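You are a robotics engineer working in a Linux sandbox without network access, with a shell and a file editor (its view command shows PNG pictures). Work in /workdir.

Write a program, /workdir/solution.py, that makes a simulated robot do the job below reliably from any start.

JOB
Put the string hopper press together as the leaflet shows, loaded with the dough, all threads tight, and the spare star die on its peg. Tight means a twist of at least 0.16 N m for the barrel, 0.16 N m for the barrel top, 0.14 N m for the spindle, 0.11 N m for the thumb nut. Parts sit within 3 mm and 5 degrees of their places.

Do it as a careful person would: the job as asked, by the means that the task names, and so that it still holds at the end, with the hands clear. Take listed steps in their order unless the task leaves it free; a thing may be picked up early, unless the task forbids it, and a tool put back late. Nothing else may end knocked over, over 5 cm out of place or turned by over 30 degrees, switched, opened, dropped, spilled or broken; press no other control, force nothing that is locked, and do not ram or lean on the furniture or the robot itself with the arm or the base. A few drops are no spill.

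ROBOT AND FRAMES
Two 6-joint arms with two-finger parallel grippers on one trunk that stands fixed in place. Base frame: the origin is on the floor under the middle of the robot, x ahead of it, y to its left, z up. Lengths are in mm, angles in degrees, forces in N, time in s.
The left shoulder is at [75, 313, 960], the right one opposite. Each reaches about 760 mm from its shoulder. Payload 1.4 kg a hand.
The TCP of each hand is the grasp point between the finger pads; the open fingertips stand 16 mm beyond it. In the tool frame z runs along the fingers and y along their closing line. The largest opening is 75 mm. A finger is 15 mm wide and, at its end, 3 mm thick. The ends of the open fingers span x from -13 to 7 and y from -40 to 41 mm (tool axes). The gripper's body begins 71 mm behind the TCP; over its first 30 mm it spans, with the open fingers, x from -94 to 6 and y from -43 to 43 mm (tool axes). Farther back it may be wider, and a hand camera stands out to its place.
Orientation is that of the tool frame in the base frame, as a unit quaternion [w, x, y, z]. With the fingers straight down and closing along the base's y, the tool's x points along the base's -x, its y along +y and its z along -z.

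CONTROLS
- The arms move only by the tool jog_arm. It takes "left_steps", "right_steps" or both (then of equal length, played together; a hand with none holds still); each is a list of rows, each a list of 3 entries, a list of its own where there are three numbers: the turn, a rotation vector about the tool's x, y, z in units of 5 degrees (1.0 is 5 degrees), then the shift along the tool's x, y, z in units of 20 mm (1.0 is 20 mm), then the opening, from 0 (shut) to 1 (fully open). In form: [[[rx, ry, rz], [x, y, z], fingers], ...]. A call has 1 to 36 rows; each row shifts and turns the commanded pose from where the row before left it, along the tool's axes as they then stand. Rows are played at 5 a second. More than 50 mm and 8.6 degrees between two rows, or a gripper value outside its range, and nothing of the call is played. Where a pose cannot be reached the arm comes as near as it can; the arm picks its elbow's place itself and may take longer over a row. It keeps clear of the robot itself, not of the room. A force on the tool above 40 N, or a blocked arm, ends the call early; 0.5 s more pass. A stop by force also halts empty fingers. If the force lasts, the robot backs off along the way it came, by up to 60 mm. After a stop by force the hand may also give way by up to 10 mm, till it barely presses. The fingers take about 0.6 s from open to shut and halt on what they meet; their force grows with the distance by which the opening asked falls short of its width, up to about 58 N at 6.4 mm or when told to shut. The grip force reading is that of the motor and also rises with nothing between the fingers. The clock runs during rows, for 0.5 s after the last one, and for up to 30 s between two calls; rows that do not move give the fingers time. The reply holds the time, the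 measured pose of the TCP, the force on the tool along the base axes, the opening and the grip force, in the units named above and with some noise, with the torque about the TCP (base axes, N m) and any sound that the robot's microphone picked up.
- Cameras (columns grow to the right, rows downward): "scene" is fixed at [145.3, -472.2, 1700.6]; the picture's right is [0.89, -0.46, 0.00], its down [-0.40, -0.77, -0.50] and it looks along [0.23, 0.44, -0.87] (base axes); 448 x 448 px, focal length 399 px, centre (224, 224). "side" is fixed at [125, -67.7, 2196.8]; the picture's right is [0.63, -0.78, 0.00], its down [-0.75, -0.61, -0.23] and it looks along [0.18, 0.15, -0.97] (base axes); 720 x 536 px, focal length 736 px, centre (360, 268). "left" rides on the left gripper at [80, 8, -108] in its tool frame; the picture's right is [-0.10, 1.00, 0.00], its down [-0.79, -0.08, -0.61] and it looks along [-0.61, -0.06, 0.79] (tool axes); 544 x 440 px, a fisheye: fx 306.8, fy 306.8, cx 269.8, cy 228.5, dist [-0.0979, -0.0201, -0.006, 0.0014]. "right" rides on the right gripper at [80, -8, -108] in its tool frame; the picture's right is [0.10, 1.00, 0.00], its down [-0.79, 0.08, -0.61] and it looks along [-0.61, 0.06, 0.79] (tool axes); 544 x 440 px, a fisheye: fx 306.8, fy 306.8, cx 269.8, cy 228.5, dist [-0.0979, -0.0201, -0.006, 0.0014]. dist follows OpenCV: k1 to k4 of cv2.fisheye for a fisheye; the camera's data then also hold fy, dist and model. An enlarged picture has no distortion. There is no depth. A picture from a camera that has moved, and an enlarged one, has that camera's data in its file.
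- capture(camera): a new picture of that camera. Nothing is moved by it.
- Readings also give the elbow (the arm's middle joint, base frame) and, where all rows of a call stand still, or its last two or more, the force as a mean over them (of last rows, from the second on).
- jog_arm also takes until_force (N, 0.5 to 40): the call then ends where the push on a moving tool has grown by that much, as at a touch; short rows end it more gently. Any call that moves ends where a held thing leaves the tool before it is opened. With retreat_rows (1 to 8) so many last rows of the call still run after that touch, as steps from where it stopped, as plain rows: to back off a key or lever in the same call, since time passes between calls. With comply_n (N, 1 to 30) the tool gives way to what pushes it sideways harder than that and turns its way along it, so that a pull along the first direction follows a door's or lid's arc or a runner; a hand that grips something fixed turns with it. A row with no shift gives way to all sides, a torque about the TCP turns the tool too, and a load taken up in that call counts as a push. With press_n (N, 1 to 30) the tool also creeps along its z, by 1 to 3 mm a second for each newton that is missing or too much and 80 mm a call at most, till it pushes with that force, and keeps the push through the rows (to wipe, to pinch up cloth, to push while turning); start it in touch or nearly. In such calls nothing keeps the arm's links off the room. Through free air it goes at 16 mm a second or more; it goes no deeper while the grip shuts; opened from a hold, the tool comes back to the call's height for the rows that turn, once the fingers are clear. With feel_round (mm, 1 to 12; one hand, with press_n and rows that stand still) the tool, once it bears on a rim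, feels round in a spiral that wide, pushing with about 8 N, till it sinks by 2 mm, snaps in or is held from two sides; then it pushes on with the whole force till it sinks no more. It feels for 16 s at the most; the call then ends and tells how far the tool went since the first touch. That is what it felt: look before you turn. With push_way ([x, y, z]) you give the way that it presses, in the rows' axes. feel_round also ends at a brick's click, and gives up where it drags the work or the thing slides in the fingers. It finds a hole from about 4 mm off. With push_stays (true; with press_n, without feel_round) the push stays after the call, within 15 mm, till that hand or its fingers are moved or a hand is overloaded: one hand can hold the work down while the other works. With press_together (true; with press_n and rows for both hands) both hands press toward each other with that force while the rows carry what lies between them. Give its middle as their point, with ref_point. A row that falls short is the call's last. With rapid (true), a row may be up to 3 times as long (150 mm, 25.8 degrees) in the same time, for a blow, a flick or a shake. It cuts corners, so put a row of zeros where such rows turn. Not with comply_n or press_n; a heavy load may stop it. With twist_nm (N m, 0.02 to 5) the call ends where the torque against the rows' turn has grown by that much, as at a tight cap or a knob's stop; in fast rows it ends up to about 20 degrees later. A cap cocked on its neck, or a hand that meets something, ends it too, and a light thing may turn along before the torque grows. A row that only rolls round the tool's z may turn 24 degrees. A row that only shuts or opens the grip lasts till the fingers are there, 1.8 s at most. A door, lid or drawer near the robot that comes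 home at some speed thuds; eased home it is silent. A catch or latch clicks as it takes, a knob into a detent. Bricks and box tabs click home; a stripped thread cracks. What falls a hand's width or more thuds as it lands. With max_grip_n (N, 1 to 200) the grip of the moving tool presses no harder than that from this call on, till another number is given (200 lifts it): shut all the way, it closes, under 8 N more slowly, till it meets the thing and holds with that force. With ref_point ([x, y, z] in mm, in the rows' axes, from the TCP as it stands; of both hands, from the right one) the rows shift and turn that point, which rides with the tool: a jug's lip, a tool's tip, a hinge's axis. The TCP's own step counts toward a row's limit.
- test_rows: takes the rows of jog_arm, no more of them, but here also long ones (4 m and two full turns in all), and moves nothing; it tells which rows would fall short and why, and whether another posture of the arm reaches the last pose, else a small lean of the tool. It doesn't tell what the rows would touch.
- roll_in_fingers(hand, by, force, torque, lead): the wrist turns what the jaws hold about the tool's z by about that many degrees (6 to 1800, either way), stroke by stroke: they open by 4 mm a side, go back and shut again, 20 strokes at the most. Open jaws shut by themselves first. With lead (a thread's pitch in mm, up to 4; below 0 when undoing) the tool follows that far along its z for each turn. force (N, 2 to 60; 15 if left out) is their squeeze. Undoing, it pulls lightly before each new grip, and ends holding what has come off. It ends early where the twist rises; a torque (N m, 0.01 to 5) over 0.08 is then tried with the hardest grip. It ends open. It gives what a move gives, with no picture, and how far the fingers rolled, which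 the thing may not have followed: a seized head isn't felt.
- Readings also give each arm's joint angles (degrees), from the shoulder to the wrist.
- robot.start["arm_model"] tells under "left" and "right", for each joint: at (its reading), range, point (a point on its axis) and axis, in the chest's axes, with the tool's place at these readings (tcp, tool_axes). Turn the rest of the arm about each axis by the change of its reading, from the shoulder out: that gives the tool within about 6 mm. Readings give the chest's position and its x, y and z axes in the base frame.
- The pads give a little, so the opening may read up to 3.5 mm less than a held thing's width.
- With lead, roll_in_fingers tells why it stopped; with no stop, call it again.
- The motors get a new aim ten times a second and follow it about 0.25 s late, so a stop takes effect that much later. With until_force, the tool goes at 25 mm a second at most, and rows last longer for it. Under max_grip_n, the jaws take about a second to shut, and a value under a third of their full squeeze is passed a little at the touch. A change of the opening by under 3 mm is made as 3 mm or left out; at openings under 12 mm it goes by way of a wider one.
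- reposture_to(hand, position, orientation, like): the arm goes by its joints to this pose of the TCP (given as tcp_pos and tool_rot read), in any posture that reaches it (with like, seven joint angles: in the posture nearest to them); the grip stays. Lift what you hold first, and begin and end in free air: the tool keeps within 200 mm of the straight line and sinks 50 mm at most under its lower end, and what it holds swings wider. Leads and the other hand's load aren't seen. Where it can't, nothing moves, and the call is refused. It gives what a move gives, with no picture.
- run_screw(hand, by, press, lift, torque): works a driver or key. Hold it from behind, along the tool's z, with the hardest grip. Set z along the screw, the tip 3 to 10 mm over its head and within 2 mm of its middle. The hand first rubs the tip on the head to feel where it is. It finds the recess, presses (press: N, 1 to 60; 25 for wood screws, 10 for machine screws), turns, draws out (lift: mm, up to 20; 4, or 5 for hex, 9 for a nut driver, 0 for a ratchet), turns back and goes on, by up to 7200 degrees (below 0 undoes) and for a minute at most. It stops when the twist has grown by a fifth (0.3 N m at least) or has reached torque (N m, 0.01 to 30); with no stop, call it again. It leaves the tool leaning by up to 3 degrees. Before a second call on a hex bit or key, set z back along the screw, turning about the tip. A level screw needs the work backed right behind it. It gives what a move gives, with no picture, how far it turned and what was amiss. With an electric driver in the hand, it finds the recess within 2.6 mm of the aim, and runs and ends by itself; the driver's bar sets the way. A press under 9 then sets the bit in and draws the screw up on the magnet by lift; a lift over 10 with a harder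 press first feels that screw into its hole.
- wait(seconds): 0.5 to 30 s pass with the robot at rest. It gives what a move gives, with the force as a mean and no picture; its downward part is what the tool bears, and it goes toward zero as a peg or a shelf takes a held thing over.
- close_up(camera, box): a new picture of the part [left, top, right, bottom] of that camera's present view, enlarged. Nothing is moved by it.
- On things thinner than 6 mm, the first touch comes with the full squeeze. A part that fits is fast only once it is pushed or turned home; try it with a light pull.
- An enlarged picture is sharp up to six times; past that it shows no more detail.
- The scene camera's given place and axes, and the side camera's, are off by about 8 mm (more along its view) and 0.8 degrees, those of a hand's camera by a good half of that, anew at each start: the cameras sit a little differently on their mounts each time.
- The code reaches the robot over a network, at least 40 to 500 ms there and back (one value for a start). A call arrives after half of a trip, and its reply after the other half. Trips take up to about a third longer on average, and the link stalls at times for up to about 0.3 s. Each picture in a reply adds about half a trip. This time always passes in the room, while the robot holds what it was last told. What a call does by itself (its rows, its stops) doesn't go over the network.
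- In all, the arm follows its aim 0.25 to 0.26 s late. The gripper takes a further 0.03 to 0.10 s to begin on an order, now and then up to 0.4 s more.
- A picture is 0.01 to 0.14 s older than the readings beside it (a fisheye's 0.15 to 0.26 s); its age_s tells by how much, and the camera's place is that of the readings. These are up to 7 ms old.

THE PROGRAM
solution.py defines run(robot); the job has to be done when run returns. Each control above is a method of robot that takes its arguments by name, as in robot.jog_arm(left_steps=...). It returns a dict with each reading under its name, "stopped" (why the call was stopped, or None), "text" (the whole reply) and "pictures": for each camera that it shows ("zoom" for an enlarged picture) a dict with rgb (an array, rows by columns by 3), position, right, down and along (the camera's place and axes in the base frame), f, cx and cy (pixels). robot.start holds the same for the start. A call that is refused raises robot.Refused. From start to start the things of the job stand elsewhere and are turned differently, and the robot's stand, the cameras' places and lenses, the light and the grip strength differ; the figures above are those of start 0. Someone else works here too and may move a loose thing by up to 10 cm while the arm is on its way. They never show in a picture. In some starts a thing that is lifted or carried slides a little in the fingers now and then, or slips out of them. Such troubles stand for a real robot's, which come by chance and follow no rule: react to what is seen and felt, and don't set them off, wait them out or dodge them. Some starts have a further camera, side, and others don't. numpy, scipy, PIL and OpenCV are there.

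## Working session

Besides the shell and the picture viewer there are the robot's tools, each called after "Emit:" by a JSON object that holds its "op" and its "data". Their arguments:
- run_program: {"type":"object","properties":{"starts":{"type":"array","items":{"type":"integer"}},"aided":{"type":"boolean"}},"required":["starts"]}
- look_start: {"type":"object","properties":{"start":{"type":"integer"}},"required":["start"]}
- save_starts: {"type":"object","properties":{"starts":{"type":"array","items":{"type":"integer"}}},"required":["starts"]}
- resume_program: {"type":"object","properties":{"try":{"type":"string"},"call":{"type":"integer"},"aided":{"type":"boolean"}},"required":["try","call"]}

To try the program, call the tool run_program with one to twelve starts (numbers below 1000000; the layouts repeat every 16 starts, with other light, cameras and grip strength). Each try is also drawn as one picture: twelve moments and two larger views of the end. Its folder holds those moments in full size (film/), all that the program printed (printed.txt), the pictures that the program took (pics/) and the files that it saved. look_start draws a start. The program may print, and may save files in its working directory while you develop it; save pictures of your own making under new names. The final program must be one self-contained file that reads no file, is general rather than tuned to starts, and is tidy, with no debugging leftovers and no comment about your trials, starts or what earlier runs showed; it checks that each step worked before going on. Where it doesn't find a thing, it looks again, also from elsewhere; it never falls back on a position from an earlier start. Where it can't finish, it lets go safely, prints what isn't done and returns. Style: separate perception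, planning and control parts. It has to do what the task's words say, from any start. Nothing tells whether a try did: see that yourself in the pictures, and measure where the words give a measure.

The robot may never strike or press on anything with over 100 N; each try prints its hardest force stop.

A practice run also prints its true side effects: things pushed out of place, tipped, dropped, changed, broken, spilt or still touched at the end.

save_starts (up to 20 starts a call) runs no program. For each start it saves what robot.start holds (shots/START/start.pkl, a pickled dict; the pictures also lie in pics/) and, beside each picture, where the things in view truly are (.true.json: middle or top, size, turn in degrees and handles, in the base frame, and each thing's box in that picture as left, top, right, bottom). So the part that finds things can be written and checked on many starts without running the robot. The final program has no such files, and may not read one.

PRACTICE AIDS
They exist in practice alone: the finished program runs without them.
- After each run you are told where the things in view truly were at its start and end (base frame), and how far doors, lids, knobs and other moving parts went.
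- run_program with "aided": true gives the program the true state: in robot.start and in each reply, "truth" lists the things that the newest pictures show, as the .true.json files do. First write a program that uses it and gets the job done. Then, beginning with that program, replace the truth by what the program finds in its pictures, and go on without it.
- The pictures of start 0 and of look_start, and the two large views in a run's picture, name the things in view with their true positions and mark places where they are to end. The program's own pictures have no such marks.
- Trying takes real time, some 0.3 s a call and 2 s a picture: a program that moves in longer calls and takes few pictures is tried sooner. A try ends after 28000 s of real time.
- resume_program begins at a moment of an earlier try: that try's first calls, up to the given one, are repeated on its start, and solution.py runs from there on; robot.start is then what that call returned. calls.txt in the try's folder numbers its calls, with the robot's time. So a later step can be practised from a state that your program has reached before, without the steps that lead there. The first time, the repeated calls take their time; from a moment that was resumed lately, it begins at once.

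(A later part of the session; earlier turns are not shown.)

```bash
cd /workdir && cat src/50_arm.py
```

```text
# ======================================================================
# Control: one arm with its hand and camera
# ======================================================================

ROW_SHIFT, ROW_TURN, MOST_ROWS = 48.0, 8.4, 36
# The joints trail their orders: by their friction (degrees), and by their load (N m a degree).
FRICTION = np.array([0.3, 0.75, 0.6, 0.45, 0.4, 0.38])
STIFFNESS = np.array([1.4, 1.4, 1.4, 0.175, 0.175, 0.175])
SHOULDER, WRIST = 1, [3, 4]
JOINT_PACE = 6.0        # degrees a row that a joint can keep up with
WARNINGS = ("out of reach", "leant on something")
JOINT_NOISE, TOOL_NOISE = 0.04, np.array([0.07, 0.07, 0.07, 0.06, 0.06, 0.06])


def tool_reading(reply, side):
    w, x, y, z = reply[f"{side}_tool_rot"]
    return pose(reply[f"{side}_tcp_pos"], Rotation.from_quat((x, y, z, w)).as_matrix())


def check(stopped):
    if stopped:
        raise Trouble(f"a move was stopped: {stopped}")


class Arm:
    """Drives an arm by joint angles as they read, and knows where that puts its hand."""

    def __init__(self, robot, side, reckoner):
        self.robot, self.side, self.reckoner = robot, side, reckoner
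        self.chain = reckoner.chains[side]
        self.lens = robot.start["pictures"][side]
        self.mount = inverse(tool_reading(robot.start, side)) @ camera_pose(self.lens)
        self.given_eye = self.mount[:3, 3]
        self.joints = self.read_joints(robot.start)
        self.order = self.joints.copy()
        self.gap = self.asked_gap = min(robot.start[f"{side}_finger_gap"], FULL_GAP)
        self.play, self.twist = np.zeros(6), 0.0
        self.held = self.grip = None            # the part in the hand, and how it is gripped
        self.first_hold = self.hold = None      # its pose in tool axes, as taken and as last seen
        self.source = None                      # the place, bearing and tilt for setting it down
        self.mishaps = 0                        # how often it has failed to go in since

    # Where the hand is

    def read_joints(self, reply):
        """The joint angles, made finer by the reading of the tool's pose."""
        joints = np.array(reply[f"{self.side}_joint angles"], float)[self.chain.used]
        tool, rates, _ = self.chain.forward(joints)
        miss = difference(tool_reading(reply, self.side), tool)
        spread = rates @ rates.T + np.diag(TOOL_NOISE / JOINT_NOISE) ** 2
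        return joints + rates.T @ np.linalg.solve(spread, miss)

    def forward(self, joints):
        return self.reckoner.forward(self.side, joints, self.play)

    @property
    def tool(self):
        return self.forward(self.joints)[0]

    @property
    def foot(self):
        return self.chain.points[0]

    def load(self):
        """The held part where it is now."""
        return Group(held_shapes(self.held, round(self.gap, 1)), self.tool @ self.hold)

    def lead(self, joints, force=(0, 0, 0)):
        """How far the orders must lead the joints to bear the held part and to exert a force."""
        levers = np.degrees(self.chain.forward(joints)[1][:3]) / 1000
        return (force + UP * (self.held.weight if self.held else 0.0)) @ levers / STIFFNESS

    @property
    def ease(self):
        """The orders under which the joints stay where they are, with no strain."""
        return self.joints + self.lead(self.joints)

    # Its camera

    def place_view(self, view):
        view.pose = self.tool @ self.mount
        view.screens = [Group(hand_shapes(self.gap), self.tool)]
        if self.held:
            view.screens.append(self.load())
        return view

    def frame(self, points):
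        """The box in the camera's picture that takes in these points, if enlarging it pays."""
        lens = View(self.lens, self.tool @ self.mount)
        size = (lens.width, lens.height)
        pixels = np.clip(lens.project(points), 0, size)
        half = max(np.ptp(pixels, axis=0).max() / 2, 45)
        middle = (pixels.min(0) + pixels.max(0)) / 2
        if half < 150 and norm(middle - lens.centre) + half < 270:
            return [int(c) for c in np.clip([middle - half, middle + half], 0, size).ravel()]
        return None

    def look(self, points=None):
        """The camera's whole picture, or an enlarged one of these points, with the arm at rest."""
        for _ in range(3):
            corners = None if points is None else self.frame(points)
            if corners:
                view = View(self.robot.close_up(camera=self.side, box=corners)["pictures"]["zoom"])
            else:
                view = View(self.robot.capture(camera=self.side)["pictures"][self.side])
            if norm(apply(self.chain.forward(self.joints)[0], self.given_eye) - view.eye) < 2.5:
                break
            self.note(self.robot.wait(seconds=0.5))
        return self.place_view(view)

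    # Its motions

    def rows_between(self, last, order):
        """The rows from one joint order to the next, each after the order that it ends at."""
        step = inverse(self.chain.forward(last)[0]) @ self.chain.forward(order)[0]
        turn, shift = rotation_vector(step), step[:3, 3]
        if norm(shift) > ROW_SHIFT or norm(turn) > ROW_TURN:
            middle = (last + order) / 2
            return self.rows_between(last, middle) + self.rows_between(middle, order)
        return [(order, [(turn / 5).tolist(), (shift / 20).tolist(), self.asked_gap / FULL_GAP])]

    def send(self, orders, rest=2, **options):
        """Plays joint orders, a row each, and then rests. Returns why it was stopped, if so."""
        orders = np.clip([*orders, *[orders[-1]] * rest], self.chain.low + 3, self.chain.high - 3)
        rows = [row for pair in zip([self.order, *orders], orders) for row in self.rows_between(*pair)]
        while rows:
            batch, rows = rows[:MOST_ROWS], rows[MOST_ROWS:]
            steps = {f"{self.side}_steps": [row for _, row in batch]}
            reply = self.robot.jog_arm(**steps, **options)
            self.order = batch[-1][0]
            self.note(reply)
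            stopped = reply["stopped"] or next((w for w in WARNINGS if w in reply["text"]), None)
            if stopped:
                self.order = self.joints.copy()
                self.renew_order()
                return stopped
        return None

    def renew_order(self):
        """Sets the robot's aim to where the arm is.

        Rows only change the aim, so it is known less well after a stop or after many of them.
        """
        order = self.ease
        tool = self.chain.forward(order)[0]
        x, y, z, w = Rotation.from_matrix(tool[:3, :3]).as_quat()
        like = np.zeros(7)
        like[self.chain.used] = order
        with suppress(self.robot.Refused):
            reply = self.robot.reposture_to(hand=self.side, position=tool[:3, 3].tolist(),
                                            orientation=[w, x, y, z], like=like.tolist())
            self.order = order
            self.note(reply)

    def note(self, reply):
        before, self.joints = self.joints, self.read_joints(reply)
        self.gap = reply[f"{self.side}_finger_gap"]
        self.twist = reply[f"{self.side}_moment"][2]
        moved = self.joints - before
        pull = np.tanh((self.order - self.ease) / 0.15)
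        self.play += (pull - self.play) * ramp(np.abs(moved), 0.1, 0.4)
        self.reckoner.note_motion(self.side, np.abs(moved).max())

    def follow(self, path, speed=35.0, turning=7.0, **options):
        """Goes through these joint angles, leading the joints by what friction holds back.

        speed and turning are the most for one row.
        """
        path = np.array([self.joints, *path])
        tools = [self.chain.forward(joints)[0] for joints in path]
        steps = np.array([difference(b, a) for a, b in zip(tools, tools[1:])])
        lengths = np.max([np.linalg.norm(steps[:, :3], axis=1) / speed,
                          np.linalg.norm(steps[:, 3:], axis=1) / turning,
                          np.abs(np.diff(path, axis=0)).max(1) / JOINT_PACE], 0) + 1e-6
        ends = np.r_[0, np.cumsum(lengths)]
        count = int(ends[-1]) + 3
        pace = np.minimum(np.minimum(np.arange(count) + 1, count - np.arange(count)), 3)
        marks = np.cumsum(pace) / pace.sum() * ends[-1]
        legs = np.diff(path, axis=0)[np.clip(np.searchsorted(ends, marks) - 1, 0, len(steps) - 1)]
        ways = np.tanh(legs / 0.4)
        stations = np.array([np.interp(marks, ends, column) for column in path.T]).T
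        leads = np.array([self.lead(joints) for joints in stations])
        return self.send(stations + leads + FRICTION * ways, **options)

    def pull(self, path, force):
        """Drags what is gripped through these joint angles; force is a first guess of the drag.

        Ends early if the thing begins to creep out of the fingers.
        """
        strain = self.lead(self.joints, force) + FRICTION * np.tanh((path[0] - self.joints) / 0.4)
        widest = self.gap
        for joints in path:
            stopped = self.send(np.linspace(self.order, joints + strain, 3)[1:], rest=1)
            widest = max(widest, self.gap)
            if stopped or self.gap < widest - 0.9:
                break
            strain = strain + 0.6 * (joints - self.joints)
        self.send(np.linspace(self.order, self.ease, 4)[1:])

    def relax(self):
        """Takes the strain off the joints, so that they stay where they are."""
        if self.gap > self.asked_gap + 2:
            self.send([self.ease], rest=0)
        else:
            self.renew_order()

    def miss(self, goal, tip):
        """The twist that brings a point of the hand (tool axes) to where the tool's goal puts it."""
        tool = self.tool
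        return carry_twist(tool[:3, 3], apply(tool, tip)) @ difference(goal, tool)

    def rates(self, tip):
        """The twist of a point of the hand (tool axes) for a degree of each joint."""
        tool, rates = self.forward(self.joints)[:2]
        return carry_twist(tool[:3, 3], apply(tool, tip)) @ rates

    def correction(self, goal, tip, across, height, lean):
        """The change of as few joints as will bring a point of the hand near enough to its goal."""
        miss, rates, change = self.miss(goal, tip), self.rates(tip), np.zeros(6)
        if norm(miss[:2]) > 5 + across or abs(miss[2]) > 4 + height or norm(miss[3:]) > lean:
            change = np.linalg.solve(rates, miss)
        elif abs(miss[2]) > height:
            change[[SHOULDER, *WRIST]] = np.linalg.solve(rates[:3, [SHOULDER, *WRIST]], miss[:3])
        elif norm(miss[:2]) > across:
            change[WRIST] = np.linalg.solve(rates[:2, WRIST], miss[:2])
        return change / max(np.abs(change).max() / JOINT_PACE, 1)

    def settle(self, goal, tip, across=0.5, height=1.5, lean=1.5, rounds=12):
        """Brings a point of the hand to its goal in small steps.

        A joint that sticks is led further each time.
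        """
        extra, last = np.zeros(6), np.ones(6)
        for count in range(rounds + 1):
            change = self.correction(goal, tip, across, height, lean)
            if count == rounds or not change.any():
                break
            way = np.sign(change) * (np.abs(change) > 0.15 * min(across, 1))
            extra, before = extra * (way == last), self.joints
            order = self.ease + change * np.abs(way) + way * (0.7 * FRICTION + extra)
            check(self.send([np.where((way == 0) & (last == 0), self.order, order)], rest=1))
            stuck = np.abs(self.joints - before) < 0.5 * np.abs(change)
            extra, last = (extra + np.maximum(0.3 * FRICTION, 0.15)) * stuck, way
        if count:
            self.relax()

    def sinking(self, tip):
        """How a point of the hand moves for a millimetre's descent by the shoulder alone, and
        the degrees which that takes."""
        way = self.rates(tip)[:3, SHOULDER]
        return way / -way[2], 1 / -way[2]

    def sink(self, depth):
        """Lowers the hand by the shoulder alone: the other joints stick, so it stays in line."""
        turn = depth * self.sinking(FINGERTIP)[1]
        first, last = self.ease, self.ease
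        last[SHOULDER] += turn + np.sign(turn) * FRICTION[SHOULDER]
        return self.send(np.linspace(first, last, 2 + int(norm(last - first) / 0.25)))

    def swing(self, tools, push=0.0, **options):
        """Goes through poses that lie a row apart, bearing down with a force."""
        path = [self.joints]
        for tool in tools:
            path.append(reach(self, tool, path[-1], margin=0.5))
            if path[-1] is None:
                raise Trouble("a pose is out of reach")
        ways = np.tanh(np.diff(path[1:], axis=0) / 0.4)
        return self.send([joints + self.lead(joints, -UP * push) + FRICTION * way
                          for joints, way in zip(path[2:], ways)], **options)

    def set_gap(self, gap, squeeze=None):
        self.asked_gap = float(np.clip(gap, 0, FULL_GAP))
        self.send([self.order], **({"max_grip_n": squeeze} if squeeze else {}))

    def close(self, grip):
        """Closes the fingers on a part. Tells if they feel it."""
        self.grip = grip
        self.set_gap(grip.width - grip.bite, grip.squeeze)
        return self.feels()

    def take_hold(self, kind, frame):
        """Notes that the fingers have closed on a part at this pose, which centres it."""
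        frame = inverse(self.tool) @ frame
        axis = unit(frame[:3, 2] * (1, 0, 1))
        hold = pose(frame[:3, 3], np.c_[np.cross((0, 1, 0), axis), (0, 1, 0), axis])
        hold[1, 3] = 0
        self.held, self.hold, self.first_hold, self.mishaps = kind, hold, hold, 0

    def feels(self):
        return self.asked_gap + 2 < self.gap < self.grip.width + 2.5
```

```bash
cd /workdir && cat src/60_job.py
```

```text
# ======================================================================
# Control: the job
# ======================================================================

# Looks at the stand from which an arm learns its errors: distance, turn, tilt and roll.
LESSONS = ((290, 0, 10, 0), (250, 55, 5, 0), (330, 25, 30, 12), (250, -55, 5, 0),
           (330, -25, 30, -12), (220, 0, 20, 0))
# Places to look for parts from: ahead, aside of the stand's first place, and the hand's turn.
SURVEY_SPOTS = ((470, 265, 0), (470, 200, 25), (520, 320, -25), (380, 265, 0), (400, 60, 0))
# The tray on which each part is looked for first.
TRAYS = {kind: "left" if kind in (STAR_DIE, BRASS_DIE, DOUGH, TOP) else "right" for kind in PARTS}
ATTEMPTS = 10
DRAG = 11.0             # about what it takes to slide the stand
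SCREW_PUSH = 2.0
LAST_STRETCH = 45.0     # the end of a thread, which is turned in small steps
FIRM_TWIST = 1.8 * max(kind.tight for kind in PARTS)


class Job:
    def __init__(self, robot):
        self.robot = robot
        chest = pose(robot.start["chest position"])
        reckoner = Reckoner({side: Chain(robot.start["arm_model"][side], chest) for side in SIDES})
        self.arms = {side: Arm(robot, side, reckoner) for side in SIDES}
        self.world = World(reckoner)
        self.middle = 0.0       # the y of the stand as it was found, between the two trays
        self.parked = set()
        self.working = self.arms[SIDES[0]]      # the arm that has moved last

    # Getting about

    def travel(self, arm, joints):
        """Takes the arm through free air to a posture."""
        if joints is None:
            raise Trouble("a pose is out of reach")
        self.parked.discard(arm)
        self.working = arm
        arm.relax()
        check(arm.follow(free_path(self.world, arm, joints)))

    @staticmethod
    def slide(arm, goal, speed=12.0, whole=True):
        """Takes the hand straight to a pose."""
        check(arm.follow(straight_path(arm, goal, whole=whole), speed))

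    def park(self, arm):
        yaw = 25 * np.sign(arm.foot[1])
        tip = arm.foot * (1, 1, 0) + 270 * heading(yaw) + UP * (self.world.table + 230)
        if arm not in self.parked:
            self.travel(arm, reach(arm, hand_pose(tip, yaw, 10)))
            self.parked.add(arm)

    def make_room(self, arm):
        """Takes the other arm out of this one's way."""
        for other in self.arms.values():
            if other is not arm:
                self.park(other)

    def nearer_arm(self):
        return min(self.arms.values(), key=lambda arm: norm(arm.foot - self.world.stand[:3, 3]))

    def back_out(self, arm, distance=30.0):
        """Draws the open hand back along its fingers."""
        self.slide(arm, backed(arm.tool, distance), whole=False)

    # Getting to know the table

    def spot_stand(self):
        """Finds the stand roughly, in the pictures at hand or else from new places."""
        world, pictures = self.world, self.robot.start["pictures"]
        frame = world.find_stand(
            *(View(picture) for name, picture in pictures.items() if name not in SIDES),
            *(arm.place_view(View(pictures[side])) for side, arm in self.arms.items()))
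        for arm in self.arms.values():
            if frame is None:
                self.travel(arm, vantage(world, arm, np.array([480, 0, world.table]), 400))
                frame = world.find_stand(arm.look())
                self.park(arm)
        if frame is None:
            raise Trouble("the stand is not to be seen")
        world.reckoner.put_stand(frame)

    def see_press(self, arm, points, doubted=None, slide=4.0):
        """Looks at the press and corrects the hand's pose by it, searching for it if need be."""
        world = self.world
        view = arm.look(points if not arm.held else np.vstack([points, *arm.load().hulls()]))
        if arm.held and not fit_hold(arm, view, [world.press()]):
            raise Trouble(f"the {arm.held.name} is not to be seen in the hand")
        if world.fix_hand(arm, view, doubted, slide):
            return view
        view = arm.look() if view.dist is None else view
        if world.fix_hand(arm, view, doubted, slide, world.find_stand(view)):
            return view
        raise Trouble("the stand is not to be seen")

    def learn_arm(self, arm):
        """Looks at the stand from several sides, which shows the arm's and the camera's errors."""
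        world, mounted, learnt = self.world, False, 0
        fingers = np.vstack([finger_cut(i, FULL_GAP, side) for i in (0, 1) for side in (-1, 1)])
        arm.asked_gap = FULL_GAP
        self.make_room(arm)
        for distance, *stance in LESSONS:
            with suppress(Trouble):
                plate = apply(world.stand, (PLATE[0], 0, 30))
                self.travel(arm, vantage(world, arm, plate, distance, *stance))
                mounted = mounted or fit_camera_mount(arm, arm.look(apply(arm.tool, 1.2 * fingers)))
                if mounted and not learnt:
                    view = arm.look()
                    world.fix_hand(arm, view, slide=20, guess=world.find_stand(view))
                if mounted:
                    self.see_press(arm, np.vstack(world.press().hulls()), slide=8 if learnt > 2 else 20)
                    learnt += 1
        if learnt < 3:
            raise Trouble(f"the {arm.side} arm could not be measured")

    def survey(self, arm, kinds, upset=None):
        """Looks over the table from one place after another till these parts are found.

        Doubtful sightings are enlarged, as are those of a part that may have fallen over.
        """
        world, side = self.world, np.sign(arm.foot[1])
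        for x, y, turn in SURVEY_SPOTS:
            point = np.array([x, self.middle + side * y, world.table])
            joints = vantage(world, arm, point, 370, side * turn, tilt=5, below=24)
            if joints is None:
                continue
            self.travel(arm, joints)
            view = arm.look()
            world.map_bare_table(view)
            world.find_parts(view, upset)
            for kind in kinds:
                if kind in world.loose and (kind is upset or not world.knows(kind)):
                    points = around(apply(world.loose[kind], UP * kind.height / 2),
                                    max(kind.radius, kind.height / 2) + 20)
                    if view.shows(points).all() and arm.frame(points):
                        world.examine(arm.look(points), kind, upset)
            if all(map(world.knows, kinds)):
                return

    def look_round(self, arm):
        """Looks at the table before the stand, and at the tray on this arm's side."""
        world = self.world
        self.travel(arm, vantage(world, arm, world.stand[:3, 3] - (110, 0, 0), 370, 0, 0, 0, 20))
        world.map_bare_table(arm.look())
        self.survey(arm, [kind for kind in PARTS if TRAYS[kind] == arm.side])

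    def prepare(self):
        self.persist("to find the stand", self.spot_stand)
        self.middle = self.world.stand[1, 3]
        for arm in self.arms.values():
            self.persist(f"to measure the {arm.side} arm", self.learn_arm, arm)
            self.persist("to find the parts", self.look_round, arm)

    def hover_over_ring(self, arm):
        """Brings the open hand over the stand's ring. Returns its bearing and its tilt."""
        world = self.world
        for _ in range(3):
            tip = apply(world.stand, UP * STAND.grip.height)
            yaws = rate_yaws(arm, tip)
            _, yaw, tilt = min(((*best_yaw(world, arm, tip, yaws, tilt, FULL_GAP, 35), tilt)
                                for tilt in range(10, 50, 5)), key=lambda item: item[0])
            if yaw is None:
                raise Trouble("the stand cannot be reached")
            self.travel(arm, reach(arm, hand_pose(tip + UP * 30, yaw, tilt)))
            self.see_press(arm, around(tip, 70))
            if norm(apply(world.stand, UP * STAND.grip.height) - tip) < 10:
                return yaw, tilt
        raise Trouble("the stand is not where it was")

    def drag_stand(self):
        """Takes the stand by its ring and slides it over the table."""
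        world, arm = self.world, self.nearer_arm()
        arm.asked_gap = FULL_GAP
        self.make_room(arm)
        yaw, tilt = self.hover_over_ring(arm)
        shift = plan_drag(world, self.arms)
        if shift is None:
            return
        # The fingers reach round the ring a little, so that the pull wedges it between them.
        behind = -8 * heading(yaw) * (heading(yaw) @ unit(shift))
        goal = hand_pose(apply(world.stand, UP * STAND.grip.height) + behind, yaw, tilt)
        self.slide(arm, shifted(goal, UP * 6))
        arm.settle(goal, FINGERTIP, across=2, height=1.5)
        if arm.close(STAND.grip):
            grasp = inverse(arm.tool) @ world.stand
            path = straight_path(arm, shifted(arm.tool, shift), 18, whole=False)
            arm.pull(path, DRAG * unit(shift))
            world.reckoner.put_stand(arm.tool @ grasp)
        arm.set_gap(FULL_GAP)
        self.back_out(arm, 40)
        self.see_press(arm, around(apply(world.stand, UP * 40), 90), slide=8)

    def draw_stand_near(self):
        """Slides the stand toward the robot, where both hands can work on it from above."""
        with suppress(Trouble):
            for _ in range(4):
                if plan_drag(self.world, self.arms) is not None:
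                    self.persist("to slide the stand", self.drag_stand)

    # Taking a part

    def see_part(self, arm, kind, *slides):
        """Finds a loose part exactly, if it lies within one of these distances from where it was."""
        points = np.vstack(Group(kind.shapes, self.world.loose[kind]).hulls())
        for slide in slides:
            view = arm.look(np.vstack([points + slide + 3, points - slide - 3]))
            if self.world.fix_part(view, kind, slide):
                return
        self.world.refute(kind)
        raise Trouble(f"the {kind.name} is not where it was")

    def locate(self, kind):
        """Searches the table for a part, however it lies, on its own tray first."""
        for arm in sorted(self.arms.values(), key=lambda arm: arm.side != TRAYS[kind]):
            if not self.world.knows(kind):
                self.make_room(arm)
                self.survey(arm, [kind], kind)
        if kind not in self.world.loose:
            if kind in self.world.homes:    # it may be in the press, which the next attempt checks
                self.world.fitted[kind] = upright(*kind.seat)
            raise Trouble(f"the {kind.name} is not to be seen")

    def take(self, kind, arm, yaw, tilt):
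        """Picks a part up."""
        world, grip = self.world, grip_on(kind, self.world.loose[kind])
        hover = hover_height(kind, grip)
        world.tried.append((world.loose[kind][:3, 3], yaw))

        def grasp(above=0.0):
            return shifted(grasp_pose(kind, world.loose[kind], yaw, tilt), UP * above)

        self.make_room(arm)
        arm.asked_gap = grip.opening
        self.travel(arm, reach(arm, grasp(hover)))
        self.see_part(arm, kind, 10, 40)
        arm.settle(grasp(hover), FINGERTIP, across=3, height=8, lean=3)
        self.slide(arm, grasp(1.0))
        for _ in range(3):
            arm.settle(grasp(), FINGERTIP, across=1.3, height=grip.leeway, rounds=8)
            self.see_part(arm, kind, 3)
            miss = arm.miss(grasp(), FINGERTIP)
            if norm(miss[:2]) < 2.0 and abs(miss[2]) < grip.leeway + 0.5:
                break
        if not arm.close(grip):
            raise Trouble(f"the fingers did not close on the {kind.name}")
        frame = world.remove(kind)
        arm.take_hold(kind, frame)
        place = footing(kind, frame)
        arm.source = place, hand_yaw(arm.tool), tilt if has_fallen(frame) else None
        self.slide(arm, shifted(arm.tool, UP * (35 if kind.holder else 18)), whole=False)

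    def put_back(self, arm):
        """Sets the held part down on the table."""
        if not arm.held:
            return
        kind, goal = arm.held, resting_pose(arm, *arm.source)
        standing = not has_fallen(goal @ arm.hold)
        self.travel(arm, reach(arm, shifted(goal, UP * 35)))
        for level in (26, 1) if kind.holder and standing else (6, 1):
            self.slide(arm, shifted(goal, UP * level), speed=6)
            arm.settle(shifted(goal, UP * level), arm.hold[:3, 3], across=0.8, rounds=8)
        if arm.source[2] is None:
            self.world.restore(kind, righted(goal @ arm.hold))
        self.let_go(arm)

    def let_go(self, arm):
        arm.held = None
        arm.set_gap(arm.grip.width + 10)
        self.back_out(arm)

    # Bringing it to its seat

    def over_seat(self, kind, level):
        """The point over a part's seat at this height from the table."""
        return apply(self.world.stand, (*kind.seat[:2], level))

    def level(self, arm):
        """The height of the held part's underside from the table."""
        return arm.load().position[2] - self.world.table

    def bring(self, arm):
        """Carries the part to some way over its mouth. Returns the hand's bearing there."""
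        world, kind = self.world, arm.held
        tilt = hand_tilt(carrying_pose(arm, arm.load().position, hand_yaw(arm.tool)))
        for _ in range(3):
            point = self.over_seat(kind, kind.mouth + RISE)
            yaw = plan_seating(world, arm, kind, tilt)[1]
            if yaw is None:
                break
            self.travel(arm, reach(arm, carrying_pose(arm, point, yaw)))
            self.see_press(arm, around(self.over_seat(kind, kind.mouth - 20), 70))
            if norm(self.over_seat(kind, kind.mouth + RISE) - point) < 8:
                world.tried.append((point, yaw))
                return yaw
        raise Trouble(f"the {kind.name} cannot be brought to its place")

    def line_up(self, arm, yaw, mouth, above=4.0, falling=False):
        """Holds the part so that sinking, or falling, takes it to a mouth. Tells if it is so."""
        kind = arm.held

        def goal(level):
            way = -UP if falling else arm.sinking(arm.hold[:3, 3])[0]
            return carrying_pose(arm, self.over_seat(kind, mouth) - way * (level - mouth), yaw)

        if abs(self.level(arm) - mouth - above) > 3:
            self.slide(arm, goal(mouth + above + 1))
        for _ in range(5):
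            arm.settle(goal(mouth + above), arm.hold[:3, 3], across=2.5, height=1.8, rounds=6)
            level = max(self.level(arm), mouth + 1)
            arm.settle(goal(level), arm.hold[:3, 3], 0.75 * kind.play, 3, 3, rounds=8)
            self.see_press(arm, around(self.over_seat(kind, mouth), 50), slide=0)
            miss = arm.miss(goal(self.level(arm)), arm.hold[:3, 3])
            if norm(miss[:2]) < kind.play or (self.level(arm) < mouth - 1 and not falling):
                return True
        return False

    def enter(self, arm, yaw, mouth, depth):
        """Lowers the part by some depth into or over a mouth, again and again till it goes."""
        kind = arm.held
        for turn in (0, 0, 4, -4, 8, -8):
            self.line_up(arm, yaw + turn, mouth)
            check(arm.sink(self.level(arm) - mouth + depth + 1.5))
            self.see_press(arm, around(self.over_seat(kind, mouth), 50), slide=0)
            if self.level(arm) < mouth - 0.45 * depth:
                return
            check(arm.sink(-4))
        raise Trouble(f"the {kind.name} does not go in")

    def put_in(self, arm, yaw):
        """Takes the part from over its mouth down to where it is let go or its thread begins."""
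        kind = arm.held
        if kind is BRASS_DIE:
            # The fingers cannot follow it into its recess, so it falls the last little way.
            over_tips = (arm.load().position - apply(arm.tool, FINGERTIP))[2]
            if not self.line_up(arm, yaw, kind.mouth + max(over_tips, 0), 2.5, falling=True):
                raise Trouble(f"the {kind.name} does not come to rest over its recess")
            return
        self.enter(arm, yaw, kind.mouth, min(kind.mouth - kind.release, 6))
        if kind is HANDLE:
            self.enter(arm, yaw, SQUARE_MOUTH, SQUARE_MOUTH - kind.release)
        elif self.level(arm) > kind.release + 2.5:
            point = self.over_seat(kind, kind.release)
            self.slide(arm, carrying_pose(arm, point, hand_yaw(arm.tool)), speed=6)

    def place(self, arm):
        """Puts the held part in, starts its thread if it has one, and lets go."""
        self.put_in(arm, self.bring(arm))
        self.count_in(arm, self.start_thread(arm) if arm.held.pitch else 0.0)
        self.let_go(arm)

    def count_in(self, arm, advance=0.0):
        """Counts the held part as in its seat, or as this far down its thread."""
        kind = arm.held
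        level = kind.release - advance if kind.pitch else kind.seat[2]
        facing = yaw_of(inverse(self.world.stand) @ arm.load().pose)
        self.world.fitted[kind] = upright(*kind.seat[:2], level, facing)

    def confirm(self, arm, kind):
        """Looks whether a part that was let go lies in its seat, from other sides if in doubt."""
        world, point, places = self.world, self.over_seat(kind, kind.release), []
        for turn in (None, 30, -30):
            with suppress(Trouble):
                if turn:
                    self.travel(arm, vantage(world, arm, point, 240, turn, below=6))
                place, seated = world.find_in_seat(self.see_press(arm, around(point, 60), kind), kind)
                if seated:
                    return
                places.append(place)
        if not places:
            raise Trouble("the press is not to be seen")
        world.unseat(kind, next((place for place in places if place is not None), None))
        raise Trouble(f"the {kind.name} is not in its seat")

    # Threads

    def turn(self, arm, aim, angle, pitch=0.0, push=0.0, **options):
        """Turns the hand about the press's axis, from the pose it aims at, along a thread.

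        Returns the new aim and the angle that was turned, which is less after a stop.
        """
        def screwed(by):
            return shifted(turned(aim, UP * by, self.world.stand[:3, 3]), UP * by * pitch / 360)

        angles = np.linspace(0, angle, 2 + int(abs(angle) / 8))
        if arm.swing([screwed(by) for by in angles], push, **options):
            angle = angle / 2 + wrap(hand_yaw(arm.tool) - hand_yaw(aim) - angle / 2)
        return screwed(angle), angle

    def start_thread(self, arm):
        """Gives the held part its first stroke. Returns how far down that takes it."""
        kind = arm.held
        aim = carrying_pose(arm, self.over_seat(kind, kind.release), hand_yaw(arm.tool))
        stroke = max(stroke_range(self.world, arm, aim)[0], -LONGEST_STROKE)
        angle = self.turn(arm, aim, stroke, kind.pitch, SCREW_PUSH, twist_nm=0.15)[1]
        if not arm.feels() or angle > 0.5 * stroke:
            raise Trouble(f"the {kind.name} does not take its thread")
        arm.relax()
        return -angle * kind.pitch / 360

    def grip_point(self, kind):
        return apply(self.world.stand @ self.world.fitted[kind], UP * kind.twirl.height)

    def see_thread(self, arm, kind):
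        view = self.see_press(arm, around(self.grip_point(kind) - UP * 20, 60), kind)
        if not self.world.fix_height(view, kind):
            raise Trouble(f"the {kind.name} is not to be seen on its thread")

    def wind(self, arm, kind, yaw, tilt):
        """Turns the open hand round a part on its thread to a bearing."""
        tip = self.grip_point(kind) + UP * 3 * (kind is NUT)
        now = hand_yaw(arm.tool), hand_tilt(arm.tool)
        straight = outward(arm, tip)
        change = np.array([wrap(yaw - straight) - wrap(now[0] - straight), tilt - now[1]])
        shares = np.linspace(0, 1, 2 + int(norm(change) / 8))
        check(arm.swing([hand_pose(tip, *(now + share * change)) for share in shares]))

    def grip_anew(self, arm, kind, yaw, tilt, look):
        """Winds the open hand back and grips a part on its thread."""
        arm.relax()
        self.wind(arm, kind, yaw, tilt)
        if look:
            self.see_thread(arm, kind)
        arm.settle(hand_pose(self.grip_point(kind), yaw, tilt), FINGERTIP, across=2.5,
                   height=kind.twirl.leeway + 1, lean=3, rounds=4)
        if not arm.close(kind.twirl):
            raise Trouble(f"the fingers did not close on the {kind.name}")

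    def tighten(self, arm, kind, stroke, idle):
        """Turns on in small steps till the twist is firm, or as firm as grip and stand allow.

        idle is what the twist reads in free turning. Tells if the part is tight.
        """
        aim, twists = arm.tool, [0.0]
        while stroke < 0:
            aim, angle = self.turn(arm, aim, -4 if twists[-1] < 0.06 else -2, kind.pitch)
            stroke -= min(angle, -1)
            twists.append(arm.twist - idle)
            reached = np.convolve(twists, (0.5, 0.5), "valid")
            yielding = len(reached) > 8 and reached[-6:].max() < reached[:-6].max() + 0.02
            if reached[-1] > FIRM_TWIST or (yielding and reached.max() > 1.3 * kind.tight):
                self.turn(arm, aim, 1.5, kind.pitch)
                return True
        return False

    def run_down(self, arm, kind, running, tightening):
        """Turns a part down its thread stroke by stroke, and tightens it.

        Each of the two kinds of stroke has a tilt and two end bearings.
        """
        frame, idle = self.world.fitted[kind], []
        for count in range(60):
            left = (frame[2, 3] - kind.seat[2]) * 360 / kind.pitch - LAST_STRETCH
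            tilt, low, high = running if left > 10 else tightening
            if left <= 10:
                high = min(high, (low + high) / 2 + 40)
            self.grip_anew(arm, kind, high, tilt, look=count % 4 == 3)
            tight = False
            if left > 10:
                stroke = max(low - high, -left)
                angle = self.turn(arm, arm.tool, stroke, kind.pitch, twist_nm=0.15)[1]
                frame[2, 3] += angle * kind.pitch / 360
                if angle == stroke:
                    idle.append(arm.twist)
            else:
                tight = self.tighten(arm, kind, low - high, np.median(idle or [0.08]))
            arm.set_gap(kind.twirl.width + 14)
            if tight:
                frame[2, 3] = kind.seat[2]
                return
        raise Trouble(f"the {kind.name} does not get tight")

    def screw_home(self, kind):
        """Screws a part that has taken its thread home with the nearer arm."""
        world, arm, hover = self.world, self.nearer_arm(), hover_height(kind, kind.twirl)
        running, tightening = (plan_strokes(world, arm, self.grip_point(kind), wanted, hover)
                               for wanted in (180, 60))
        stance = outward(arm, self.grip_point(kind)), running[0]
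        self.make_room(arm)
        arm.asked_gap = kind.twirl.opening
        self.travel(arm, reach(arm, backed(hand_pose(self.grip_point(kind), *stance), hover)))
        self.see_thread(arm, kind)
        self.slide(arm, hand_pose(self.grip_point(kind) + UP * 2, *stance))
        self.run_down(arm, kind, running, tightening)
        self.wind(arm, kind, *stance)
        self.back_out(arm, 20)
        self.confirm(arm, kind)
        if kind is SPINDLE:
            world.fix_square(arm.look(around(self.over_seat(kind, HANDLE.seat[2]), 25)))
        with suppress(Trouble):
            self.back_out(arm, hover - 15)

    # The job as a whole

    def step_back(self, arm):
        """Brings the hand into free air after a mishap. A part that is still held stays so."""
        if arm in self.parked:
            return
        arm.relax()
        if arm.held and not arm.feels():
            if norm((arm.load().position - self.over_seat(arm.held, 0))[:2]) < 15:
                self.count_in(arm)      # it may have fallen in, which the next attempt checks
            arm.held = None
        with suppress(Trouble):
            if arm.held:
                arm.mishaps += 1
                rise = np.clip(arm.held.mouth + 10 - self.level(arm), 5, 50)
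                self.slide(arm, shifted(arm.tool, UP * rise), whole=False)
            else:
                arm.set_gap(max(arm.asked_gap, arm.gap + 10))
                self.back_out(arm)

    def persist(self, aim, step, *arguments):
        """Does a step, and after a mishap does it again."""
        for attempt in range(1, ATTEMPTS + 1):
            try:
                return step(*arguments)
            except (Trouble, self.robot.Refused) as trouble:
                print(f"Attempt {attempt} {aim} failed: {trouble}.")
                self.step_back(self.working)
        raise Trouble(f"it was not possible {aim}")

    def get_hold_of(self, kind):
        """Returns the arm that holds a part. After two mishaps the part is taken anew.

        A part that has fallen over is first set up again.
        """
        world, arms = self.world, self.arms.values()
        if self.working.mishaps > 1:
            self.put_back(self.working)
        for _ in range(5):
            if self.working.held:
                return self.working
            if kind not in world.loose:
                self.locate(kind)
            grasp = plan_grasp(world, arms, kind)
            if grasp:
                self.take(kind, *grasp)
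            else:
                grasp, release = plan_righting(world, arms, kind)
                self.take(kind, *grasp)
                self.working.source = release
                self.put_back(self.working)
        raise Trouble(f"the {kind.name} does not stay upright")

    def fit(self, kind):
        """Fits one part, going on from wherever a mishap has left it."""
        placed = kind in self.world.fitted
        if not placed:
            self.place(self.get_hold_of(kind))
        if placed or not kind.pitch:
            self.confirm(self.working, kind)
        if kind.pitch:
            self.screw_home(kind)

    def withdraw(self):
        """Sets down what is still held, and takes the hands clear."""
        for arm in (self.working, *self.arms.values()):
            with suppress(Trouble):
                self.persist("to set a part down", self.put_back, arm)
            with suppress(Trouble):
                self.persist("to take a hand clear", self.park, arm)


def run(robot):
    job, open_parts = Job(robot), list(PARTS)
    try:
        job.prepare()
        job.draw_stand_near()
        while open_parts:
            job.world.tried.clear()
            job.persist(f"to fit the {open_parts[0].name}", job.fit, open_parts[0])
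            del open_parts[0]
        print("The press is together, and the star die is on its peg.")
    except Trouble as trouble:
        print(f"Stopped: {trouble}. Not done:", ", ".join(kind.name for kind in open_parts))
    job.withdraw()
```

```bash
cd /workdir && cat src/00_head.py src/36_world.py src/34_reckon.py
```

```text
"""Puts the string hopper press together as its leaflet shows.

Lengths are in mm, angles in degrees, forces in N. Poses are 4 x 4 matrices; a twist is a
shift followed by a rotation vector, both along the base axes.
"""

from contextlib import suppress
from copy import copy
from dataclasses import dataclass, replace
from functools import cache, cached_property
from itertools import product

import cv2
import numpy as np
from scipy.optimize import LinearConstraint, milp
from scipy.spatial import ConvexHull
from scipy.spatial.transform import Rotation


class Trouble(Exception):
    """A step did not work out."""


# How a part may slip in the fingers: by how much it drops, and by how much it pivots.
SLIPS = [(drop, pivot) for pivot in (0, -9, 9, -18, 18) for drop in (0, 7, -7)]


class World:
    """What is known of the table: the press so far, the loose parts, and the bare top."""

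    CELL = 5.0

    def __init__(self, reckoner):
        self.reckoner = reckoner
        self.fitted = {}        # the parts in the press, with their poses in the stand's frame
        self.loose = {}         # the other parts, with their poses,
        self.trust = {}         # how sure these are,
        self.sightings = []     # all places where one seemed to be,
        self.refuted = []       # and those where it turned out not to be
        self.homes = {}         # where each part was first taken from
        self.tried = []         # the places and bearings at which a hand has tried the present part
        axes = [np.arange(low, high, self.CELL) for low, high in WORK_AREA]
        self.cells = np.stack(np.meshgrid(*axes, indexing="ij"), -1)
        self.bare = np.zeros(self.cells.shape[:2], bool)

    @property
    def stand(self):
        return self.reckoner.stand

    @property
    def table(self):
        return self.reckoner.table

    def press(self, without=None, doubted=None):
        """The press as it stands. A doubted part hides what is behind it, but shows no edges."""
        return Group([*STAND.shapes, *(Group(kind.shapes, frame, blank=kind is doubted)
                                       for kind, frame in self.fitted.items()
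                                       if kind is not without)], self.stand)

    def others(self, without=None):
        return [waiting(kind, frame) for kind, frame in self.loose.items() if kind is not without]

    def obstacles(self, without=None):
        return [*([] if without is STAND else [self.press(without)]), *self.others(without)]

    def map_bare_table(self, view):
        points = np.c_[self.cells.reshape(-1, 2), np.full(self.bare.size, self.table)]
        green = pick_pixels(view.colour("green"), view.project(points))[:, 0] > 0.6
        steep = unit(view.eye - points)[:, 2] > 0.5
        self.bare |= (green & steep & view.shows(points)).reshape(self.bare.shape)

    def fix_hand(self, arm, view, doubted=None, slide=4.0, guess=None):
        """Finds the hand's pose against the press from a picture of it. Tells if that worked.

        If the press does not look as expected, it may have slid or turned on the table.
        """
        state, guess = (arm.side, arm.joints, arm.play), self.stand if guess is None else guess

        def fit(start, slide, doubt=False):
            press = self.press(doubted=doubted)
            spread = self.reckoner.sight_model(*state)[1]
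            if doubt:
                press.pose, spread = start, spread + np.diag([64, 64, 0, 0, 0, 25])
            return fit_edges(view, press, spread, self.others(), slide, 20 if doubt else 14, start)

        seen = best = fit(self.stand, slide)
        for turn, slide in ((0, 4), (0, 20), (-12, 10), (12, 10), (-24, 10), (24, 10)):
            if best.support < 0.82:
                other = fit(nudged(guess, np.r_[0, 0, 0, UP * turn]), slide, doubt=True)
                best = max(best, other, key=lambda fit: fit.support)
        if best.support > max(seen.support + 0.08, 0.7):
            self.reckoner.allow_for(*state, best.pose)
            seen = fit(best.pose, 0)
        if seen.support > 0.7:
            self.reckoner.take_in(*state, seen)
            arm.place_view(view)
        return seen.support > 0.7

    def fix_part(self, view, kind, slide=10.0):
        """Finds a loose part's exact pose from a close picture. Tells if it is there."""
        expected = waiting(kind, self.loose[kind])
        rocking = 0.4 if expected.pose[2, 2] == 1 else 4
        turning = 5 if kind.period > 90 or has_fallen(expected.pose) else 0.01
        spread = (slide, slide, 0.6 * slide, rocking, rocking, turning)
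        seen = fit_in_depth(view, expected, spread, self.obstacles(kind), slide, 0.85)
        # From close by, polished steel shows the colours of its surroundings.
        coloured = (kind in (PISTON, SPINDLE) or slide < 5
                    or match_colour(view, kind, Group([], seen.pose), 2)[0] > 0.2)
        there = seen.support > (0.55 if coloured else 0.8)
        if there:
            self.loose[kind] = righted(seen.pose)
        return there

    def fix_height(self, view, kind):
        """Checks how far down its thread a part has come. Tells if it stands on the axis."""
        body = Group(kind.shapes, self.stand @ self.fitted[kind])
        seen = fit_edges(view, body, (0.3, 0.3, 3, 0.3, 0.3, 0.01), [self.press(kind)], reach=14)
        level = seen.pose[2, 3] - self.table
        if seen.support > 0.55 and abs(level - self.fitted[kind][2, 3]) > 0.8:
            self.fitted[kind][2, 3] = level - 0.3
        return seen.support > 0.55

    def find_in_seat(self, view, kind):
        """Where a part lies in or near its seat, or None; and whether it is truly seated."""
        seat = self.stand @ self.fitted[kind]
        if kind is DOUGH:
            return None, self.holds_dough(view)
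        spread = (1.5, 1.5, 3, 2, 2, 5 if kind is HANDLE else 0.01)
        body, press = Group(kind.shapes, seat), [self.press(kind)]
        seen = fit_edges(view, body, spread, press, reach=20)
        if seen.support < 0.55:
            seen = fit_in_depth(view, body, (10, 10, 6, 8, 8, spread[5]), press, 15, 0.85)
        if seen.support < 0.55:
            return None, False
        miss, sight = difference(seen.pose, seat), unit(seat[:3, 3] - view.eye)
        return seen.pose, (norm(np.cross(sight, miss[:3])) < 1.8 and abs(sight @ miss[:3]) < 4
                           and norm(miss[3:5]) < kind.rocking)

    def holds_dough(self, view):
        """Whether the dough's top shows deep in the barrel, with bare wall above it."""
        top, shares = DOUGH.seat[2] + DOUGH.height, []
        for radius, level in ((12, top), (22, top + 9)):
            points = apply(self.stand, [radius * heading(a) + UP * level for a in range(0, 360, 10)])
            points = points[view.shows(points) & ~self.press(DOUGH).hides(points, view.eye)]
            if len(points) < 4:
                return False
            shares.append(pick_pixels(view.colour("pale"), view.project(points)).mean())
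        return shares[0] > 0.5 > shares[1]

    def fix_square(self, view):
        """Finds how the spindle's square is turned, by the bearing of its level edges."""
        frame = fit_edges(view, Group(SPINDLE.shapes[:1], self.stand @ self.fitted[SPINDLE]),
                          (2, 2, 2, 0.3, 0.3, 0.01), slide=3, reach=10).pose
        square, stud = (view.silhouette(Group([disc(*size)], frame))
                        for size in ((6, 71.5, 79), (3.8, 79.5, 95)))
        pixels = np.argwhere(square > stud)[:, ::-1].astype(float)
        slopes = np.stack([(view.sample(pixels + step, 1.4) - view.sample(pixels - step, 1.4)).sum(1)
                           for step in np.eye(2)], 1)
        here, along = (view.on_level(pixels + step, frame[2, 3] + 76)
                       for step in (0, unit(slopes[:, ::-1] * (1, -1))))
        bearings = bearing((along - here).T)
        # Upright edges look like level ones that run along the line of sight.
        across = np.abs(wrap(bearings - bearing(frame[:3, 3] - view.eye), 180)) > 30
        weights = np.linalg.norm(slopes, axis=1) * across
        yaw = max(np.arange(0, 90, 0.5),
                  key=lambda yaw: weights @ np.exp(-(wrap(bearings - yaw, 90) / 3.5) ** 2))
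        self.fitted[SPINDLE] = upright(*SPINDLE.seat, yaw - yaw_of(self.stand))

    def find_stand(self, *views):
        """Searches pictures for the stand. Returns the pose that it seems to have, or None."""
        for view in views:
            score, frame = search_stand(view, replace(STAND, shapes=self.press().shapes), self.table)
            if score > 0.45:
                return frame
        return None

    def find_parts(self, view, upset=None):
        """Searches a picture for all loose parts, of which one may have fallen over."""
        for old in self.sightings:
            if norm(old.middle - view.eye) < 480 and view.shows(around(old.middle, 30)).all():
                old.score *= 0.7
        for kind in (kind for kind in PARTS if kind not in self.fitted):
            for score, frame in search(view, kind, self.table, kind is upset):
                far = ramp(norm(frame[:3, 3] - view.eye), 430, 750)
                new = Sighting(kind, righted(frame), score * (1 - 0.6 * far))
                new.score *= 0.6 ** sum(map(new.repeats, self.refuted))
                same = [new, *filter(new.repeats, self.sightings)]
                self.sightings = [other for other in self.sightings if other not in same]
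                self.sightings.append(max(same, key=lambda other: other.score))
        self.weigh_sightings()

    def examine(self, view, kind, upset=None):
        """Searches an enlarged picture of where a part seems to be, which bears that out or not."""
        score, frame = max([(0, None), *search(view, kind, self.table, kind is upset)],
                           key=lambda item: item[0])
        if score > SURE:
            self.sightings = [other for other in self.sightings if other.kind is not kind]
            self.sightings.append(Sighting(kind, righted(frame), score))
        else:
            self.refute(kind)
        self.weigh_sightings()

    def weigh_sightings(self):
        self.sightings = [other for other in self.sightings if other.score > 0.2
                          and self.press().distance([other.middle])[0] > 0.6 * min(other.kind.radius, 15)]
        chosen = best_reading(self.sightings)
        self.loose = {sighting.kind: sighting.pose for sighting in chosen}
        self.trust = {sighting.kind: sighting.score for sighting in chosen}

    def knows(self, kind):
        return kind in self.loose and self.trust[kind] > SURE

    def refute(self, kind):
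        """A part is not where it was thought to be."""
        self.refuted.append(Sighting(kind, self.loose.pop(kind)))
        self.sightings = [other for other in self.sightings if not other.repeats(self.refuted[-1])]

    def remove(self, kind):
        """A part has been taken from the table. Returns where it was."""
        taken = Sighting(kind, self.loose.pop(kind))
        self.sightings = [other for other in self.sightings if not other.excludes(taken)]
        self.homes.setdefault(kind, footing(kind, taken.pose))
        return taken.pose

    def level_places(self, kind):
        """Places on the trays that are known to be level, since parts have stood there."""
        return [place for other, place in self.homes.items()
                if not other.holder and (other is kind or other.rest == TRAY_FLOOR)]

    def unseat(self, kind, place):
        """A part is not in its seat: it is higher on its thread, lies near by, or is gone."""
        seat = self.fitted.pop(kind)
        if place is not None:
            miss = difference(place, self.stand @ seat)
            if kind.pitch and norm(miss[:2]) < 3 and norm(miss[3:5]) < 6:
                self.fitted[kind] = shifted(seat, UP * miss[2])
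            else:
                self.restore(kind, righted(place))

    def restore(self, kind, frame):
        """A part has been set down on the table."""
        self.loose[kind], self.trust[kind] = frame, 1.0
        self.sightings.append(Sighting(kind, frame))


def fit_camera_mount(arm, view):
    """Corrects the camera's place on the hand by where it shows the fingers. Tells if it could."""
    hand, view.screens = view.screens[0], []
    about_camera = carry_twist(view.eye, hand.position)
    spread = about_camera @ np.diag([3, 3, 3, 0.3, 0.3, 0.3]) ** 2 @ about_camera.T
    seen = fit_in_depth(view, hand, spread, (), 12, 0.92)
    if seen.support > 0.8:
        arm.mount = inverse(seen.pose) @ view.pose
    arm.place_view(view)
    return seen.support > 0.8


def fit_hold(arm, view, obstacles=()):
    """Finds how the part sits in the fingers, also after it has slid. Tells if it could."""
    shapes, tip = view.screens.pop().shapes, apply(arm.tool, FINGERTIP)

    def fit(frame, spread, slide, reach):
        axes = carry_twist(tip, frame[:3, 3]) @ np.kron(np.eye(2), arm.tool[:3, :3])
        covariance = axes @ np.diag(np.square(spread)) @ axes.T
        return fit_edges(view, Group(shapes, frame), covariance, obstacles, slide, reach)

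    def merit(seen):
        return seen.support - 0.004 * norm(difference(seen.pose, expected))

    expected = arm.tool @ arm.first_hold
    seen = best = fit(expected, (1.5, 1, 1.5, 1, 2, 2), 3, 14)
    for drop, pivot in SLIPS:
        if merit(best) < 0.85:
            start = turned(shifted(expected, -UP * drop), pivot * arm.tool[:3, 1], tip)
            best = max(best, fit(start, (4, 1.5, 4, 1.5, 5, 2), 6, 20), key=merit)
    if merit(best) > merit(seen) + 0.05:
        seen = fit(best.pose, (4, 1.5, 4, 1.5, 5, 2), 0, 10)
        arm.first_hold = inverse(arm.tool) @ seen.pose
    if seen.support > 0.45:
        arm.hold = inverse(arm.tool) @ seen.pose
    arm.place_view(view)
    return seen.support > 0.45


def righted(frame):
    """The pose set quite upright if it leans no more than may be a fault of the fit."""
    return upright(*frame[:3, 3], yaw_of(frame)) if norm(lean_of(frame)) < 5 else frame


def around(point, radius):
    """Points that span a ball, for a picture to take in."""
    return point + radius * np.vstack([np.eye(3), -np.eye(3)])


# ======================================================================
# Perception: where the hands and the stand truly are
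# ======================================================================

SIDES = ("left", "right")
USUAL_TABLE = 720.0
# An arm's errors, six of each: of its joints' zeros, of its foot, of its tool, the joints'
# play, their sag under load, and a slack that holds only near the present posture.
ZEROS, FOOT, TOOL, PLAY, SAG, SLACK = (slice(i, i + 6) for i in range(0, 36, 6))
SLACK_SPREAD = np.array([0.8, 0.8, 0.8, 0.2, 0.2, 0.2])
ERROR_SPREAD = np.r_[[3.0] * 6, 8, 8, 8, 1, 1, 1, 0.7, 0.7, 0.7, 0.4, 0.4, 0.4,
                     [0.08] * 6, [0.1] * 6, SLACK_SPREAD]
USUAL_PLAY = np.array([-0.15, 0, 0, 0, -0.08, -0.08])
STAND_SLOT = slice(72, 78)


class Reckoner:
    """A Kalman filter that learns each arm's errors and the stand's pose from looks at it."""

    def __init__(self, chains):
        self.chains = chains
        self.slots = {side: slice(36 * i, 36 * i + 36) for i, side in enumerate(SIDES)}
        self.errors = np.zeros(72)
        for slot in self.slots.values():
            self.errors[slot][PLAY] = USUAL_PLAY
        self.stand = upright(0, 0, USUAL_TABLE)
        self.covariance = np.diag(np.r_[ERROR_SPREAD, ERROR_SPREAD, 50, 50, 25, 0.03, 0.03, 20] ** 2)

    @property
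    def table(self):
        return self.stand[2, 3]

    def forward(self, side, joints, play):
        """Like Chain.forward, for the true tool; also how its pose hangs on the errors."""
        chain, errors = self.chains[side], self.errors[self.slots[side]]
        lever = chain.forward(joints)[1][2]
        tool, rates, places = chain.forward(
            joints + errors[ZEROS] + errors[PLAY] * play + errors[SAG] * lever)
        tool = shifted(turned(tool, errors[FOOT][3:], places[0]), errors[FOOT][:3])
        axes = np.kron(np.eye(2), tool[:3, :3])
        tool = nudged(tool, axes @ errors[TOOL] + errors[SLACK])
        return tool, rates, places, np.hstack([rates, carry_twist(places[0], tool[:3, 3]), axes,
                                               rates * play, rates * lever, np.eye(6)])

    def note_motion(self, side, degrees):
        """An arm has moved by so many degrees, which wears off what was known of its slack."""
        kept = np.exp(-degrees / 15)
        slack = np.arange(78)[self.slots[side]][SLACK]
        self.errors[slack] *= kept
        self.covariance[slack] *= kept
        self.covariance[:, slack] *= kept
        self.covariance[slack, slack] += (1 - kept ** 2) * SLACK_SPREAD ** 2

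    def doubt_stand(self, shift, turn):
        """The stand may have slid by about this much."""
        self.covariance[STAND_SLOT, STAND_SLOT] += np.diag([shift, shift, 0, 0, 0, turn]) ** 2

    def put_stand(self, frame):
        self.stand = upright(*frame[:2, 3], self.table, yaw_of(frame))
        self.doubt_stand(30, 10)

    def sight_model(self, side, joints, play):
        """How the stand's apparent pose hangs on all errors, and that pose's covariance."""
        tool, _, _, rates = self.forward(side, joints, play)
        matrix = np.zeros((6, 78))
        matrix[:, self.slots[side]] = -carry_twist(tool[:3, 3], self.stand[:3, 3]) @ rates
        matrix[:, STAND_SLOT] = np.eye(6)
        return matrix, matrix @ self.covariance @ matrix.T

    def allow_for(self, side, joints, play, frame):
        """If the arm's errors cannot explain where the stand is seen, it must have moved."""
        miss = difference(frame, self.stand)
        if miss @ np.linalg.solve(self.sight_model(side, joints, play)[1], miss) > 25:
            self.doubt_stand(2 + norm(miss[:2]), 0.5 + abs(miss[5]))

    def take_in(self, side, joints, play, seen):
        """Learns from a fit of the stand that was made with sight_model's covariance."""
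        self.allow_for(side, joints, play, seen.pose)
        miss = difference(seen.pose, self.stand)
        matrix, spread = self.sight_model(side, joints, play)
        gain = self.covariance @ matrix.T @ np.linalg.inv(spread)
        change = gain @ miss
        self.errors += change[:72]
        self.stand = nudged(self.stand, change[STAND_SLOT])
        self.covariance -= gain @ (spread - seen.covariance) @ gain.T
        self.covariance = (self.covariance + self.covariance.T) / 2
```

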